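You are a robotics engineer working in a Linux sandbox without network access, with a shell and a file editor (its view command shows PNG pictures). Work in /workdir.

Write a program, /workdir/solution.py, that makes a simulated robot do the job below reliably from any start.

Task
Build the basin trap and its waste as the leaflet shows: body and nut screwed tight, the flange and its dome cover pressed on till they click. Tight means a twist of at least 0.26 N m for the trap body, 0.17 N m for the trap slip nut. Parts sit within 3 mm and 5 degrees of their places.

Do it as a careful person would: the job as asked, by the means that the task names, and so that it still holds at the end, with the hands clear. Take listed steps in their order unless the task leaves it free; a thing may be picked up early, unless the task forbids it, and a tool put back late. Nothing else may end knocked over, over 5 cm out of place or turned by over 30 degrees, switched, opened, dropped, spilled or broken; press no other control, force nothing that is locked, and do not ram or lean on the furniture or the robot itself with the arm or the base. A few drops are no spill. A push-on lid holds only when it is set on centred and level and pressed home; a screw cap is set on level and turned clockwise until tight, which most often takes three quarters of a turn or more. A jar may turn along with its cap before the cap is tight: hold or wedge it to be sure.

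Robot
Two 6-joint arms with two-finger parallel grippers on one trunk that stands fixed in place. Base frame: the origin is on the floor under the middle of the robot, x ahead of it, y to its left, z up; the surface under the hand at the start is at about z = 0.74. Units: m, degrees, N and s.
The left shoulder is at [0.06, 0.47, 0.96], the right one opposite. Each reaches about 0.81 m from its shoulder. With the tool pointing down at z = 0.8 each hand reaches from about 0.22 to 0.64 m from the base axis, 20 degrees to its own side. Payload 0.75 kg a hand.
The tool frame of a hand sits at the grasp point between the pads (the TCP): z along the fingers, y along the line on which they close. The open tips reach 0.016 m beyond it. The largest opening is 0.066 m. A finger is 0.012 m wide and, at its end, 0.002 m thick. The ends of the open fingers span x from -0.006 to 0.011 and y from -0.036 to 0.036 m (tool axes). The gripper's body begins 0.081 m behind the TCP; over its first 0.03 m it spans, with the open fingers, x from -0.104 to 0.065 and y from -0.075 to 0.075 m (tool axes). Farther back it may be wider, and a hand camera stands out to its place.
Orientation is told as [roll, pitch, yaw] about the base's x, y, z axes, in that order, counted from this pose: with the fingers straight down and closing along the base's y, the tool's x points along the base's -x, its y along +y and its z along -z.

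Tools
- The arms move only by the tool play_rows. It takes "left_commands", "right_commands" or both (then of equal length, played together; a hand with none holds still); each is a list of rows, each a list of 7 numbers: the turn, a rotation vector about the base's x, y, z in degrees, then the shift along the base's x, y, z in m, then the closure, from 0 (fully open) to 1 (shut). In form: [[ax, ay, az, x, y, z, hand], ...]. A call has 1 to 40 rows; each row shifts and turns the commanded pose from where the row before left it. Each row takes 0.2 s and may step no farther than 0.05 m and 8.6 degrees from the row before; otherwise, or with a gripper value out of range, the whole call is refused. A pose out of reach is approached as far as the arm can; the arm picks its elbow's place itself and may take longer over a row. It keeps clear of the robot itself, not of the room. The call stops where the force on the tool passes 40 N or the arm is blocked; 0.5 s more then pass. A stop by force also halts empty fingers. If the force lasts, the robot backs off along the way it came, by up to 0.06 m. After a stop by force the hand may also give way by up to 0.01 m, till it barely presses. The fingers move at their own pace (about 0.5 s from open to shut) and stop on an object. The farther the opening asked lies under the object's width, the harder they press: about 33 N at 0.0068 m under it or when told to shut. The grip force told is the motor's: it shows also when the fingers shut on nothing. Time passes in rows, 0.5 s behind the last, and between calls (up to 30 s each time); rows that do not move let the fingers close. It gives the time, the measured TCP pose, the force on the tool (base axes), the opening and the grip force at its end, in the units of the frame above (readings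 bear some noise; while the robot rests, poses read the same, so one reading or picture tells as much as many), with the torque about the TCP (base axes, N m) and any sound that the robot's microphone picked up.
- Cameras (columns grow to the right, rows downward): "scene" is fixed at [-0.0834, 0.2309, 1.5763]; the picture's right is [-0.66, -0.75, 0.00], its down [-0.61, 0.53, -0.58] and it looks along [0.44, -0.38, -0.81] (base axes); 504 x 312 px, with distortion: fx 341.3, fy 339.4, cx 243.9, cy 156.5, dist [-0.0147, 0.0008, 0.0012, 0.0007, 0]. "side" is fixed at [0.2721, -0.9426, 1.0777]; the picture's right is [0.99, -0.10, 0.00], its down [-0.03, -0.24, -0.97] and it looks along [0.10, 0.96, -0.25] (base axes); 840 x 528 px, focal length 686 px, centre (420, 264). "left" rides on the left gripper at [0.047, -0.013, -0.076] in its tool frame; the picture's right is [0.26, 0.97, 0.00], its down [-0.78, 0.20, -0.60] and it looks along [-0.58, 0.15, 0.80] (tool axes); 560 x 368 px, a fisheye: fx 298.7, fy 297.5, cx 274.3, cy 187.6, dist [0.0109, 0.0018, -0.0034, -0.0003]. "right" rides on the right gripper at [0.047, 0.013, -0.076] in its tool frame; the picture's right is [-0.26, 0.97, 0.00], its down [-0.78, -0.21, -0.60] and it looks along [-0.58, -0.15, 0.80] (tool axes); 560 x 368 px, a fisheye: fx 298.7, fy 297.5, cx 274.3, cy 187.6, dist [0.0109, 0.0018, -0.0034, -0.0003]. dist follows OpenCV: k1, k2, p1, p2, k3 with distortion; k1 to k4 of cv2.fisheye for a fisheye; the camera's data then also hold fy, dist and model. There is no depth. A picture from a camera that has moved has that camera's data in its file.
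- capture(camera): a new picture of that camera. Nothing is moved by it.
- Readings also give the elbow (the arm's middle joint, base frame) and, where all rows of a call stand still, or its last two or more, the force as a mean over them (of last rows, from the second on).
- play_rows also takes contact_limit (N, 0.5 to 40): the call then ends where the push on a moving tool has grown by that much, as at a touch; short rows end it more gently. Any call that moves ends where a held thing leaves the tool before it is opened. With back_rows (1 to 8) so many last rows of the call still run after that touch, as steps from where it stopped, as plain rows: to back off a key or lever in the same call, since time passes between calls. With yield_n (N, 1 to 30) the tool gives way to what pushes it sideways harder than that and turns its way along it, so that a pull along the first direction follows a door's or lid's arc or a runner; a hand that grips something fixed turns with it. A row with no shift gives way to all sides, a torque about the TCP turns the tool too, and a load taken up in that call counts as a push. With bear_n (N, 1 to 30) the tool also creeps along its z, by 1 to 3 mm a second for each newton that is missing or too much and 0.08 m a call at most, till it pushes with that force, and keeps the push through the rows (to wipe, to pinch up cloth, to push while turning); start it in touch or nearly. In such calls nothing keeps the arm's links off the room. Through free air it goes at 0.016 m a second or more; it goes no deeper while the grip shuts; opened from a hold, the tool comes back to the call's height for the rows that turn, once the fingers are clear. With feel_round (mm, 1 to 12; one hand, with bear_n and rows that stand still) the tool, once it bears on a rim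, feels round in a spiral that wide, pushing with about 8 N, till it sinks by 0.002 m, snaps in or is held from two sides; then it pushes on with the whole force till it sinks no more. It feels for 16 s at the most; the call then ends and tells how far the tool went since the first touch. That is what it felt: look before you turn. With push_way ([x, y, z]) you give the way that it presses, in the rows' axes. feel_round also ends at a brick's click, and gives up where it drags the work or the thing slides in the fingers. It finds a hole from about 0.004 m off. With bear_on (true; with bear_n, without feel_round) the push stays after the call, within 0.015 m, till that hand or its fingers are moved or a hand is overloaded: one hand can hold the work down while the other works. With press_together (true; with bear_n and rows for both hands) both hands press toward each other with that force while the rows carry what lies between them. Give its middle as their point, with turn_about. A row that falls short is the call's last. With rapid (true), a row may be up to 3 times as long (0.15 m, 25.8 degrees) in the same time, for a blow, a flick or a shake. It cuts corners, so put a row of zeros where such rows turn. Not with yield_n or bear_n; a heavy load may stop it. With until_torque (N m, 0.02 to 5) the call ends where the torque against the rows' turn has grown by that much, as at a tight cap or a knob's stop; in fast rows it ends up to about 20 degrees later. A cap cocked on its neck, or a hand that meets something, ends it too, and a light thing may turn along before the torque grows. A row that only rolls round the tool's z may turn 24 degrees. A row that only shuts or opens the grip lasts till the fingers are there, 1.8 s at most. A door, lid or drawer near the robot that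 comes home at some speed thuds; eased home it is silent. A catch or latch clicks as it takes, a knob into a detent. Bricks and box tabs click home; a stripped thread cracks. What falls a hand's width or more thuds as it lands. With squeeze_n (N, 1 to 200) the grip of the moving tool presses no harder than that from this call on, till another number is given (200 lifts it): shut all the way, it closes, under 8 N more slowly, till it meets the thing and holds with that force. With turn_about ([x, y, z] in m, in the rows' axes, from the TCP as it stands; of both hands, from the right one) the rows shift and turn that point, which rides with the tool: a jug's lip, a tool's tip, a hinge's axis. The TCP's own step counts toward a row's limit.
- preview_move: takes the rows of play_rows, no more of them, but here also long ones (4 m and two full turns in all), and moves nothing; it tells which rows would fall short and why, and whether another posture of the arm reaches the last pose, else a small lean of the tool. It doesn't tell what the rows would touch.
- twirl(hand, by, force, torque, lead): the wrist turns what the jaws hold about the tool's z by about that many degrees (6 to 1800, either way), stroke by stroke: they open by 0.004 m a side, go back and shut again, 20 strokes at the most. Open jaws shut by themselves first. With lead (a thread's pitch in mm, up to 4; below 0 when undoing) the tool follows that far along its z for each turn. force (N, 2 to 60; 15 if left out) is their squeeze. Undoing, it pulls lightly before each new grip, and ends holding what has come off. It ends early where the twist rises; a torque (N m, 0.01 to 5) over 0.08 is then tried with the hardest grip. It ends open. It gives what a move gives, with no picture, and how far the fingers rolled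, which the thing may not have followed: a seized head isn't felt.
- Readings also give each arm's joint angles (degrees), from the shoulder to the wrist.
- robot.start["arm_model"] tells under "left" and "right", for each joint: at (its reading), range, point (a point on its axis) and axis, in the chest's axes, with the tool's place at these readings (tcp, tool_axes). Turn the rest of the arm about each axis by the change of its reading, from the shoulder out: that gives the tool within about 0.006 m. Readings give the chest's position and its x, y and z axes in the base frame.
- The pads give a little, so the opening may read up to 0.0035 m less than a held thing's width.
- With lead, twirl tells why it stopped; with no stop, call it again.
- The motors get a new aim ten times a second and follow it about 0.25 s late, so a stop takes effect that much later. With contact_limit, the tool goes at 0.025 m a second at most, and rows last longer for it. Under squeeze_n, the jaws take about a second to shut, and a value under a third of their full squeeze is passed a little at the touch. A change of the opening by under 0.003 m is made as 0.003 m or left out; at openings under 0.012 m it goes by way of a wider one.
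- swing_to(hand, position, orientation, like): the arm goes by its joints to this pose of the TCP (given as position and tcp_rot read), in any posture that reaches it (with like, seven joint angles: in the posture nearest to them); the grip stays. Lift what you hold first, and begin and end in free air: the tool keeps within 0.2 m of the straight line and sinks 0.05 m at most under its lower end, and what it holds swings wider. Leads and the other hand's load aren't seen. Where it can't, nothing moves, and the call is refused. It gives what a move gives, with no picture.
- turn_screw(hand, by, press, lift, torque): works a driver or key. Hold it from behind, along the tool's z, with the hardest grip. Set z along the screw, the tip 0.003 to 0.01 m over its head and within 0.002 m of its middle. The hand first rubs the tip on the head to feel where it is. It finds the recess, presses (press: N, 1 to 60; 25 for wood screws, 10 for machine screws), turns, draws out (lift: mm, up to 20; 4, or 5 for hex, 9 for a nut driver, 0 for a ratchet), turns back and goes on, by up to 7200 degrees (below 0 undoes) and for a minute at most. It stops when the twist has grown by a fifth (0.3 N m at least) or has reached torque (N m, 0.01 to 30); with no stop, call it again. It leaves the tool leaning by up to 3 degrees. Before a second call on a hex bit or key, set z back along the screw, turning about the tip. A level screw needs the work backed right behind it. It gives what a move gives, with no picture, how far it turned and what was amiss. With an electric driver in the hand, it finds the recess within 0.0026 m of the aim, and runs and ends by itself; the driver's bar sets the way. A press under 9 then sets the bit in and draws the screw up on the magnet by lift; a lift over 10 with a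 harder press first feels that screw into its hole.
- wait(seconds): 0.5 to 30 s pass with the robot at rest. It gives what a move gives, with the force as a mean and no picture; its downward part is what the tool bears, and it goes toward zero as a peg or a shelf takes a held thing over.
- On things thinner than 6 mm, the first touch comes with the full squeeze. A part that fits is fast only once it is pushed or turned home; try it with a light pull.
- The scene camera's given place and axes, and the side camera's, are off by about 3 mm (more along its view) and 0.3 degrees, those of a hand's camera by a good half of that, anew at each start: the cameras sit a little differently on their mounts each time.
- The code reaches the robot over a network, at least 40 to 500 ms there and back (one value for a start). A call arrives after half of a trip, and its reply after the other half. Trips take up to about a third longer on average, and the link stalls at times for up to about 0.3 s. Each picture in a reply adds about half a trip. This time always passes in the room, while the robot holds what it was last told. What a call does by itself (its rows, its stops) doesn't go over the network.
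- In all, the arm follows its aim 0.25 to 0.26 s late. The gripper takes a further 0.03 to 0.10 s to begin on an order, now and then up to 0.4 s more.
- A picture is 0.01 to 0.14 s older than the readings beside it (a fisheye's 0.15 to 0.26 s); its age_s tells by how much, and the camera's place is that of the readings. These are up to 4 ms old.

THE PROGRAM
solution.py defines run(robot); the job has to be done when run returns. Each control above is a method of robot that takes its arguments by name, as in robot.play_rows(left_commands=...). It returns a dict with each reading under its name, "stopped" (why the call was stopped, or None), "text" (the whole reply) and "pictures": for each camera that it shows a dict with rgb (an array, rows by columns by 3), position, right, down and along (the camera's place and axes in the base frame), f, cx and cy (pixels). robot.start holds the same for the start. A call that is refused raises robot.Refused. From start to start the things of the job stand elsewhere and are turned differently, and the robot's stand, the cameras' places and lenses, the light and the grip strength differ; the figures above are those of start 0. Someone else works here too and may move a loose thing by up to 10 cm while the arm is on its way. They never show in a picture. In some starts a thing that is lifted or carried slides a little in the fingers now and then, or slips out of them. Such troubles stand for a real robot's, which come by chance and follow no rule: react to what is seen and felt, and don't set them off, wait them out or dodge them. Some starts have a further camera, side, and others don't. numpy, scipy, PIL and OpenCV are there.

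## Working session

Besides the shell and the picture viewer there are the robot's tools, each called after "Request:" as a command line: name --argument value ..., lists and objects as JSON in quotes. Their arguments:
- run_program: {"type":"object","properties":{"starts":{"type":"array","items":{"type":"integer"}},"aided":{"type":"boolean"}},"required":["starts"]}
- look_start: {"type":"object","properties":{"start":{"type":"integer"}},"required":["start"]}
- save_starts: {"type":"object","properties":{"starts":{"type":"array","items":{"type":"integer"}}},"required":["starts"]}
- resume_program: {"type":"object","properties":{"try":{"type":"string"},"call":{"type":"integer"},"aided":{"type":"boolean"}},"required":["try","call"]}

Start 0 reads:
time: 0.0
left_position: [0.3524, 0.0342, 1.0065]
left_tcp_rot: [0.7, 0.4, -0.1]
left_ft_force: [-0.3, 0.0, -0.3]
left_torque: [0.0, 0.01, 0.02]
left_finger_gap: 0.0661
left_grasp_force: 0.0
left_joint angles: [56.1, 37.9, 0.0, 43.2, 0.0, 99.7, 56.0]
left_elbow: [0.1889, 0.278, 1.16]
right_position: [0.3347, -0.2509, 1.1037]
right_tcp_rot: [-0.3, 0.3, -0.1]
right_ft_force: [-0.7, -0.4, -0.6]
right_torque: [0.0, -0.01, 0.0]
right_finger_gap: 0.0661
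right_grasp_force: 0.1
right_joint angles: [38.6, -0.7, 0.0, 82.5, 0.0, 98.7, 38.6]
right_elbow: [0.104, -0.4351, 1.261]
chest position: [-0.0, -0.0, 0.9601]
chest axes: [[1.0, -0.0004, 0.0], [0.0004, 1.0, 0.0], [0.0, 0.0, 1.0]]
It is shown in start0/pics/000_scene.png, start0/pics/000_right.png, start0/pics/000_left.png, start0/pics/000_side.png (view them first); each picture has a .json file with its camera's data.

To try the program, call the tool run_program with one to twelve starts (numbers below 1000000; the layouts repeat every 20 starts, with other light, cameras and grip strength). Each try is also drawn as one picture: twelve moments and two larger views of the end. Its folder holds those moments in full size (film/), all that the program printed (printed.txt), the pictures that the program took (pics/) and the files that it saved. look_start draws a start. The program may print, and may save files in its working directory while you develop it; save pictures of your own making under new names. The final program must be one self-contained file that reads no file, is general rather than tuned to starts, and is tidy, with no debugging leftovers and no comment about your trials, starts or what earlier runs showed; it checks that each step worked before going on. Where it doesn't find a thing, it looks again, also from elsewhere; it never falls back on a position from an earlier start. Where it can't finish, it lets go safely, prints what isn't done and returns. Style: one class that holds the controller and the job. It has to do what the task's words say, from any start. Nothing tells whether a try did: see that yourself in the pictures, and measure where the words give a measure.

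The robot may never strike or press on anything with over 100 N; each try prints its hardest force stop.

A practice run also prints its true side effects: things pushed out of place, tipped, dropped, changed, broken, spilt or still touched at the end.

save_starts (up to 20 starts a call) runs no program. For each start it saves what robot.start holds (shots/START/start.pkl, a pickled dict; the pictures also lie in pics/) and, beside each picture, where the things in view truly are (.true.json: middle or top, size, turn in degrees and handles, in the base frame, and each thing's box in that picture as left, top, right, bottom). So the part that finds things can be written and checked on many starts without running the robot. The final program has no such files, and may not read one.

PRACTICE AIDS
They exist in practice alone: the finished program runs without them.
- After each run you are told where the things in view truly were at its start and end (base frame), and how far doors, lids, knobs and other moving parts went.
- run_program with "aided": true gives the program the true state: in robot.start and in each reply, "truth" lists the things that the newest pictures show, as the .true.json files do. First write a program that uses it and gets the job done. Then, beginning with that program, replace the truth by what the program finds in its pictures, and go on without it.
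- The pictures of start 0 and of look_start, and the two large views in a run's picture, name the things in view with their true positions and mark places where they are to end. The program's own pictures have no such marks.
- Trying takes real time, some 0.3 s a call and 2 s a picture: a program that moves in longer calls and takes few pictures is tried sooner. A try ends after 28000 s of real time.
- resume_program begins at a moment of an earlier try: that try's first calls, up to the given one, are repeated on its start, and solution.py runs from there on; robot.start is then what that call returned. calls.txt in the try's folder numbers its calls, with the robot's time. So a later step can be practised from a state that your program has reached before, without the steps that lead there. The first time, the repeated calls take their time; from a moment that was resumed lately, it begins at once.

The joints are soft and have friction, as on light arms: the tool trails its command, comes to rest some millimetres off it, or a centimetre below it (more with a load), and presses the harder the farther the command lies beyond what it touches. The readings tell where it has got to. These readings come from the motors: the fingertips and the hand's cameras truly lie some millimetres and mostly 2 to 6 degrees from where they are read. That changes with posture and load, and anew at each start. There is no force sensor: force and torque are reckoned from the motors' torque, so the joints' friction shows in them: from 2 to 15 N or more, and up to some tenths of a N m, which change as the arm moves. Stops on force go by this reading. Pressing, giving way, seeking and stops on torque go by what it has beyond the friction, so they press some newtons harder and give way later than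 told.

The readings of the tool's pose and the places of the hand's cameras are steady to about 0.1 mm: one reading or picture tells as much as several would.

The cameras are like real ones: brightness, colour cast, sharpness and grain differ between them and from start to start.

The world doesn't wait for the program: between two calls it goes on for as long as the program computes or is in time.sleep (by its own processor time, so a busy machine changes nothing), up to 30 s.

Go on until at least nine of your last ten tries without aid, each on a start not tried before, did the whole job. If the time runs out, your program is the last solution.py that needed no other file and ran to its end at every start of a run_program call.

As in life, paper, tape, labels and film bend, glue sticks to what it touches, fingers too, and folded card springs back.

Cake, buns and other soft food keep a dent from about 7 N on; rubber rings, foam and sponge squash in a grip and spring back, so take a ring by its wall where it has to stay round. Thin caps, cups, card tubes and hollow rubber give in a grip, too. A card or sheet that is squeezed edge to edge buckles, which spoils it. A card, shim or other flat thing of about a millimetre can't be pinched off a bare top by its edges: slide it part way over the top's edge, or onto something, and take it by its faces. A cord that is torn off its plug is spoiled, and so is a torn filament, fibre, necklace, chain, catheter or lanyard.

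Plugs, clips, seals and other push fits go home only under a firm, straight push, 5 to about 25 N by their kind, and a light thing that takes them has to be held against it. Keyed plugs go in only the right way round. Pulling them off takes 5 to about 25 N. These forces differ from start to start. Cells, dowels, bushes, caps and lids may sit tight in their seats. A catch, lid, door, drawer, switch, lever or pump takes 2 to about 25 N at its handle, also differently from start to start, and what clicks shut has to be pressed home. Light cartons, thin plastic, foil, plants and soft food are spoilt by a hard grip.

```bash
cd /workdir; ls -laR . | head -50; for f in start0/pics/*.json; do echo $f; cat $f; echo; done; nproc; free -g; python3 -V
```

```text
.:
total 16
drwxr-xr-x  4 agent agent 4096 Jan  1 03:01 .
drwxr-xr-x 22 root  root  4096 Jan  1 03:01 ..
drwxr-xr-x  2 agent agent 4096 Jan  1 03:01 pics
drwxr-xr-x  3 agent agent 4096 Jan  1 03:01 start0

./pics:
total 8
drwxr-xr-x 2 agent agent 4096 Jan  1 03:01 .
drwxr-xr-x 4 agent agent 4096 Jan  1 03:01 ..

./start0:
total 12
drwxr-xr-x 3 agent agent 4096 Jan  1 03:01 .
drwxr-xr-x 4 agent agent 4096 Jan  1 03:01 ..
drwxr-xr-x 2 agent agent 4096 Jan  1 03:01 pics

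./start0/pics:
total 1412
drwxr-xr-x 2 agent agent   4096 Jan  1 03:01 .
drwxr-xr-x 3 agent agent   4096 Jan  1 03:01 ..
-rw-r--r-- 1 agent agent    274 Jan  1  1970 000_left.json
-rw-r--r-- 1 agent agent 284578 Jan  1  1970 000_left.png
-rw-r--r-- 1 agent agent    274 Jan  1  1970 000_right.json
-rw-r--r-- 1 agent agent 279120 Jan  1  1970 000_right.png
-rw-r--r-- 1 agent agent    277 Jan  1  1970 000_scene.json
-rw-r--r-- 1 agent agent 260499 Jan  1  1970 000_scene.png
-rw-r--r-- 1 agent agent    197 Jan  1  1970 000_side.json
-rw-r--r-- 1 agent agent 588124 Jan  1  1970 000_side.png
start0/pics/000_left.json
{"position": [0.3057, 0.0213, 1.0823], "right": [-0.255, 0.9668, 0.0149], "down": [0.7806, 0.1967, 0.5933], "along": [0.5707, 0.1629, -0.8048], "f": 298.7, "cx": 274.3, "cy": 187.6, "fy": 297.5, "dist": [0.0109, 0.0018, -0.0034, -0.0003], "model": "fisheye", "age_s": 0.256}
start0/pics/000_right.json
{"position": [0.2887, -0.2365, 1.1789], "right": [0.256, 0.9666, -0.0054], "down": [0.779, -0.203, 0.5933], "along": [0.5724, -0.1561, -0.805], "f": 298.7, "cx": 274.3, "cy": 187.6, "fy": 297.5, "dist": [0.0109, 0.0018, -0.0034, -0.0003], "model": "fisheye", "age_s": 0.185}
start0/pics/000_scene.json
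{"position": [-0.0834, 0.2309, 1.5763], "right": [-0.6563, -0.7545, 0.0], "down": [-0.614, 0.5341, -0.5812], "along": [0.4385, -0.3815, -0.8137], "f": 341.3, "cx": 243.9, "cy": 156.5, "fy": 339.4, "dist": [-0.0147, 0.0008, 0.0012, 0.0007, 0], "model": "radial", "age_s": 0.079}
start0/pics/000_side.json
{"position": [0.2721, -0.9426, 1.0777], "right": [0.9945, -0.1044, 0.0], "down": [-0.0257, -0.2447, -0.9693], "along": [0.1012, 0.964, -0.246], "f": 685.5, "cx": 420.0, "cy": 264.0, "age_s": 0.097}
2
               total        used        free      shared  buff/cache   available
Mem:               3           0           3           0           0           3
Swap:              0           0           0
Python 3.13.15
```

View /workdir/start0/pics/000_scene.png

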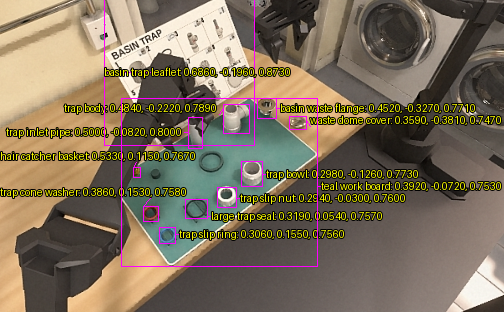

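View /workdir/start0/pics/000_right.png

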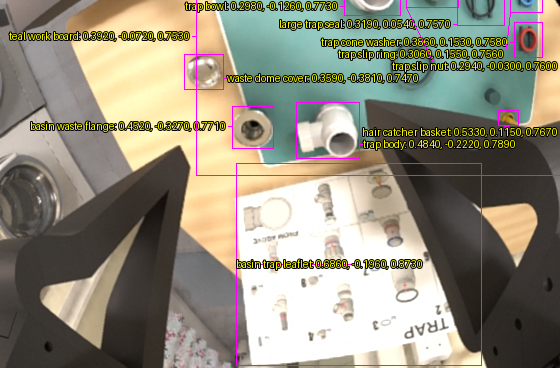

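View /workdir/start0/pics/000_left.png

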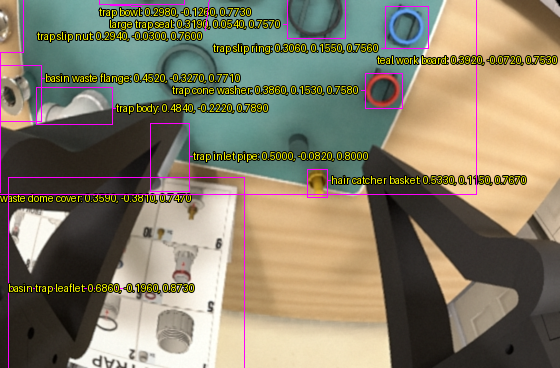

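View /workdir/start0/pics/000_side.png

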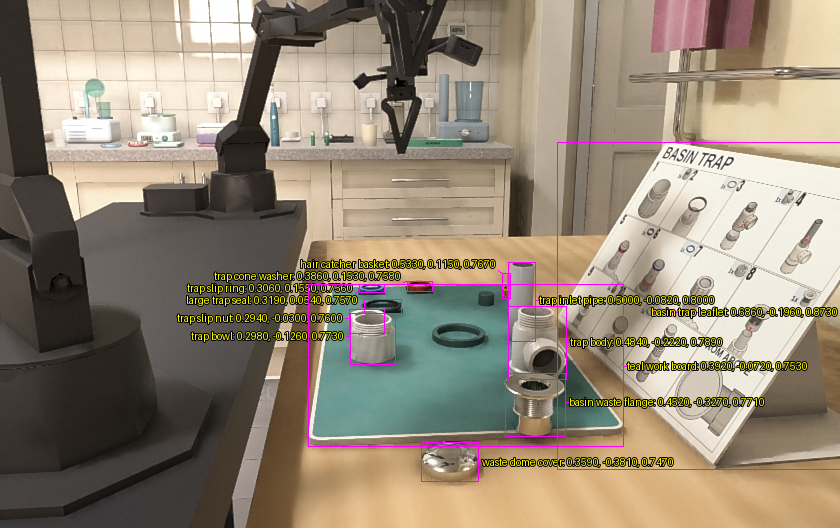

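Request:
save_starts --starts '[0,1,2,3,4,5,6,7,8,9,10,11,12,13,14,15,16,17,18,19]'

```text
shots/0: start.pkl, pics/000_scene.true.json, pics/000_right.true.json, pics/000_left.true.json, pics/000_side.true.json
shots/1: start.pkl, pics/000_scene.true.json, pics/000_right.true.json, pics/000_left.true.json, pics/000_side.true.json
shots/2: start.pkl, pics/000_scene.true.json, pics/000_right.true.json, pics/000_left.true.json, pics/000_side.true.json
shots/3: start.pkl, pics/000_scene.true.json, pics/000_right.true.json, pics/000_left.true.json, pics/000_side.true.json
shots/4: start.pkl, pics/000_scene.true.json, pics/000_right.true.json, pics/000_left.true.json, pics/000_side.true.json
shots/5: start.pkl, pics/000_scene.true.json, pics/000_right.true.json, pics/000_left.true.json, pics/000_side.true.json
shots/6: start.pkl, pics/000_scene.true.json, pics/000_right.true.json, pics/000_left.true.json, pics/000_side.true.json
shots/7: start.pkl, pics/000_scene.true.json, pics/000_right.true.json, pics/000_left.true.json, pics/000_side.true.json
shots/8: start.pkl, pics/000_scene.true.json, pics/000_right.true.json, pics/000_left.true.json, pics/000_side.true.json
shots/9: start.pkl, pics/000_scene.true.json, pics/000_right.true.json, pics/000_left.true.json, pics/000_side.true.json
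shots/10: start.pkl, pics/000_scene.true.json, pics/000_right.true.json, pics/000_left.true.json, pics/000_side.true.json
shots/11: start.pkl, pics/000_scene.true.json, pics/000_right.true.json, pics/000_left.true.json, pics/000_side.true.json
shots/12: start.pkl, pics/000_scene.true.json, pics/000_right.true.json, pics/000_left.true.json, pics/000_side.true.json
shots/13: start.pkl, pics/000_scene.true.json, pics/000_right.true.json, pics/000_left.true.json, pics/000_side.true.json
shots/14: start.pkl, pics/000_scene.true.json, pics/000_right.true.json, pics/000_left.true.json, pics/000_side.true.json
shots/15: start.pkl, pics/000_scene.true.json, pics/000_right.true.json, pics/000_left.true.json, pics/000_side.true.json
shots/16: start.pkl, pics/000_scene.true.json, pics/000_right.true.json, pics/000_left.true.json, pics/000_side.true.json
shots/17: start.pkl, pics/000_scene.true.json, pics/000_right.true.json, pics/000_left.true.json, pics/000_side.true.json
shots/18: start.pkl, pics/000_scene.true.json, pics/000_right.true.json, pics/000_left.true.json, pics/000_side.true.json
shots/19: start.pkl, pics/000_scene.true.json, pics/000_right.true.json, pics/000_left.true.json, pics/000_side.true.json
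```

```bash
cd /workdir; ls shots/0 shots/0/pics; cat shots/0/pics/000_scene.true.json; echo; python3 -c "
import pickle
d=pickle.load(open('shots/0/start.pkl','rb'))
for k,v in d.items():
    if k=='pictures':
        for c,p in v.items(): print(c,{a:(b.shape if a=='rgb' else b) for a,b in p.items()})
    else: print(k,':',v)
"; pip list 2>/dev/null
```

```text
shots/0:
pics
start.pkl

shots/0/pics:
000_left.json
000_left.png
000_left.true.json
000_right.json
000_right.png
000_right.true.json
000_scene.json
000_scene.png
000_scene.true.json
000_side.json
000_side.png
000_side.true.json
{"time_s": 0.0, "things": [{"name": "trap bowl", "centre": [0.298, -0.126, 0.773], "size": [0.056, 0.056, 0.05], "yaw": -74.0, "tilt": 0, "foot_top_z": [0.748, 0.798], "box": [241, 161, 262, 186]}, {"name": "large trap seal", "centre": [0.319, 0.054, 0.757], "size": [0.057, 0.057, 0.004], "yaw": -91.0, "tilt": 0, "foot_top_z": [0.755, 0.759], "box": [185, 199, 207, 218]}, {"name": "trap inlet pipe", "centre": [0.5, -0.082, 0.8], "size": [0.032, 0.032, 0.105], "yaw": 155.0, "tilt": 0, "foot_top_z": [0.748, 0.853], "box": [188, 117, 202, 148]}, {"name": "trap cone washer", "centre": [0.386, 0.153, 0.758], "size": [0.041, 0.041, 0.007], "yaw": -91.0, "tilt": 0, "foot_top_z": [0.755, 0.762], "box": [143, 206, 158, 221]}, {"name": "trap slip ring", "centre": [0.306, 0.155, 0.756], "size": [0.041, 0.041, 0.003], "yaw": -91.0, "tilt": 0, "foot_top_z": [0.755, 0.758], "box": [159, 227, 175, 243]}, {"name": "hair catcher basket", "centre": [0.533, 0.115, 0.767], "size": [0.026, 0.026, 0.038], "yaw": -171.0, "tilt": 0, "foot_top_z": [0.748, 0.786], "box": [133, 167, 140, 177]}, {"name": "trap body", "centre": [0.484, -0.222, 0.789], "size": [0.084, 0.058, 0.082], "yaw": -91.0, "tilt": 0, "foot_top_z":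 [0.748, 0.83], "box": [223, 104, 249, 133]}, {"name": "trap slip nut", "centre": [0.294, -0.03, 0.76], "size": [0.051, 0.051, 0.024], "yaw": -161.0, "tilt": 0, "foot_top_z": [0.748, 0.772], "box": [217, 187, 236, 207]}, {"name": "basin waste flange", "centre": [0.452, -0.327, 0.771], "size": [0.059, 0.059, 0.046], "yaw": -118.0, "tilt": 0, "foot_top_z": [0.748, 0.794], "box": [257, 98, 276, 118]}, {"name": "waste dome cover", "centre": [0.359, -0.381, 0.747], "size": [0.052, 0.052, 0.015], "yaw": -157.0, "tilt": 0, "foot_top_z": [0.74, 0.755], "box": [289, 116, 306, 129]}, {"name": "teal work board", "centre": [0.392, -0.072, 0.753], "size": [0.53, 0.32, 0.026], "yaw": -91.0, "tilt": 0, "foot_top_z": [0.74, 0.766], "box": [121, 98, 317, 266]}, {"name": "basin trap leaflet", "centre": [0.686, -0.196, 0.873], "size": [0.42, 0.193, 0.265], "yaw": -87.0, "tilt": 0, "foot_top_z": [0.74, 1.005], "box": [104, -5, 254, 145]}]}
stopped : None
text : time: 0.0
left_position: [0.3524, 0.0342, 1.0065]
left_tcp_rot: [0.7, 0.4, -0.1]
left_ft_force: [-0.3, 0.0, -0.3]
left_torque: [0.0, 0.01, 0.02]
left_finger_gap: 0.0661
left_grasp_force: 0.0
left_joint angles: [56.1, 37.9, 0.0, 43.2, 0.0, 99.7, 56.0]
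left_elbow: [0.1889, 0.278, 1.16]
right_position: [0.3347, -0.2509, 1.1037]
right_tcp_rot: [-0.3, 0.3, -0.1]
right_ft_force: [-0.7, -0.4, -0.6]
right_torque: [0.0, -0.01, 0.0]
right_finger_gap: 0.0661
right_grasp_force: 0.1
right_joint angles: [38.6, -0.7, 0.0, 82.5, 0.0, 98.7, 38.6]
right_elbow: [0.104, -0.4351, 1.261]
chest position: [-0.0, -0.0, 0.9601]
chest axes: [[1.0, -0.0004, 0.0], [0.0004, 1.0, 0.0], [0.0, 0.0, 1.0]]
time : 0.0
left_position : [0.3524, 0.0342, 1.0065]
left_tcp_rot : [0.7, 0.4, -0.1]
left_ft_force : [-0.3, 0.0, -0.3]
left_torque : [0.0, 0.01, 0.02]
left_finger_gap : 0.0661
left_grasp_force : 0.0
left_joint angles : [56.1, 37.9, 0.0, 43.2, 0.0, 99.7, 56.0]
left_elbow : [0.1889, 0.278, 1.16]
right_position : [0.3347, -0.2509, 1.1037]
right_tcp_rot : [-0.3, 0.3, -0.1]
right_ft_force : [-0.7, -0.4, -0.6]
right_torque : [0.0, -0.01, 0.0]
right_finger_gap : 0.0661
right_grasp_force : 0.1
right_joint angles : [38.6, -0.7, 0.0, 82.5, 0.0, 98.7, 38.6]
right_elbow : [0.104, -0.4351, 1.261]
chest position : [-0.0, -0.0, 0.9601]
chest axes : [[1.0, -0.0004, 0.0], [0.0004, 1.0, 0.0], [0.0, 0.0, 1.0]]
scene {'position': array([-0.0834,  0.2309,  1.5763]), 'right': array([-0.6563, -0.7545,  0.    ]), 'down': array([-0.614 ,  0.5341, -0.5812]), 'along': array([ 0.4385, -0.3815, -0.8137]), 'f': 341.3, 'cx': 243.9, 'cy': 156.5, 'fy': 339.4, 'dist': array([-0.0147,  0.0008,  0.0012,  0.0007,  0.    ]), 'model': 'radial', 'age_s': 0.079, 'rgb': (312, 504, 3)}
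right {'position': array([ 0.2887, -0.2365,  1.1789]), 'right': array([ 0.256 ,  0.9666, -0.0054]), 'down': array([ 0.779 , -0.203 ,  0.5933]), 'along': array([ 0.5724, -0.1561, -0.805 ]), 'f': 298.7, 'cx': 274.3, 'cy': 187.6, 'fy': 297.5, 'dist': array([ 0.0109,  0.0018, -0.0034, -0.0003]), 'model': 'fisheye', 'age_s': 0.185, 'rgb': (368, 560, 3)}
left {'position': array([0.3057, 0.0213, 1.0823]), 'right': array([-0.255 ,  0.9668,  0.0149]), 'down': array([0.7806, 0.1967, 0.5933]), 'along': array([ 0.5707,  0.1629, -0.8048]), 'f': 298.7, 'cx': 274.3, 'cy': 187.6, 'fy': 297.5, 'dist': array([ 0.0109,  0.0018, -0.0034, -0.0003]), 'model': 'fisheye', 'age_s': 0.256, 'rgb': (368, 560, 3)}
side {'position': array([ 0.2721, -0.9426,  1.0777]), 'right': array([ 0.9945, -0.1044,  0.    ]), 'down': array([-0.0257, -0.2447, -0.9693]), 'along': array([ 0.1012,  0.964 , -0.246 ]), 'f': 685.5, 'cx': 420.0, 'cy': 264.0, 'age_s': 0.097, 'rgb': (528, 840, 3)}
arm_model : {'left': {'at': [56.13, 37.92, 0.0, 43.22, 0.0, 99.73, 55.97], 'range': [[-175.0, 175.0], [-104.0, 70.0], [0.0, 0.0], [2.0, 178.0], [-175.0, 175.0], [-105.0, 126.0], [-175.0, 175.0]], 'point': [[0.06, 0.47, -0.048], [0.06, 0.47, 0.0], [0.06, 0.47, 0.0], [0.1889, 0.2779, 0.2001], [0.299, 0.1138, 0.2309], [0.3541, 0.0318, 0.2462], [0.3532, 0.0331, 0.1415]], 'axis': [[0.0, 0.0, -1.0], [0.8303, 0.5572, 0.0], [0.0, 0.0, 0.0], [0.8303, 0.5572, 0.0], [-0.5506, 0.8204, -0.154], [0.8303, 0.5572, 0.0], [0.0085, -0.0127, 0.9999]], 'slides': [False, False, False, False, False, False, False], 'tcp': [0.3525, 0.0343, 0.0465], 'tool_axes': [[-1.0, 0.002, 0.0077], [0.0021, 0.9999, 0.0127], [-0.0077, 0.0127, -0.9999]]}, 'right': {'at': [38.58, -0.67, 0.0, 82.47, 0.01, 98.66, 38.61], 'range': [[-175.0, 175.0], [-104.0, 70.0], [0.0, 0.0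], [2.0, 178.0], [-175.0, 175.0], [-105.0, 126.0], [-175.0, 175.0]], 'point': [[0.06, -0.47, -0.0481], [0.06, -0.47, 0.0], [0.06, -0.47, 0.0], [0.1038, -0.435, 0.3007], [0.2586, -0.3116, 0.3292], [0.3359, -0.2499, 0.3435], [0.3353, -0.2504, 0.2387]], 'axis': [[0.0, 0.0, 1.0], [-0.6236, 0.7817, 0.0], [0.0, 0.0, 0.0], [-0.6236, 0.7817, 0.0], [0.7737, 0.6173, 0.1427], [-0.6236, 0.7817, 0.0001], [-0.0063, -0.0049, -1.0]], 'slides': [False, False, False, False, False, False, False], 'tcp': [0.3348, -0.2508, 0.1437], 'tool_axes': [[-1.0, 0.0012, 0.0055], [0.0012, 1.0, -0.0049], [-0.0055, -0.0049, -1.0]]}}
```

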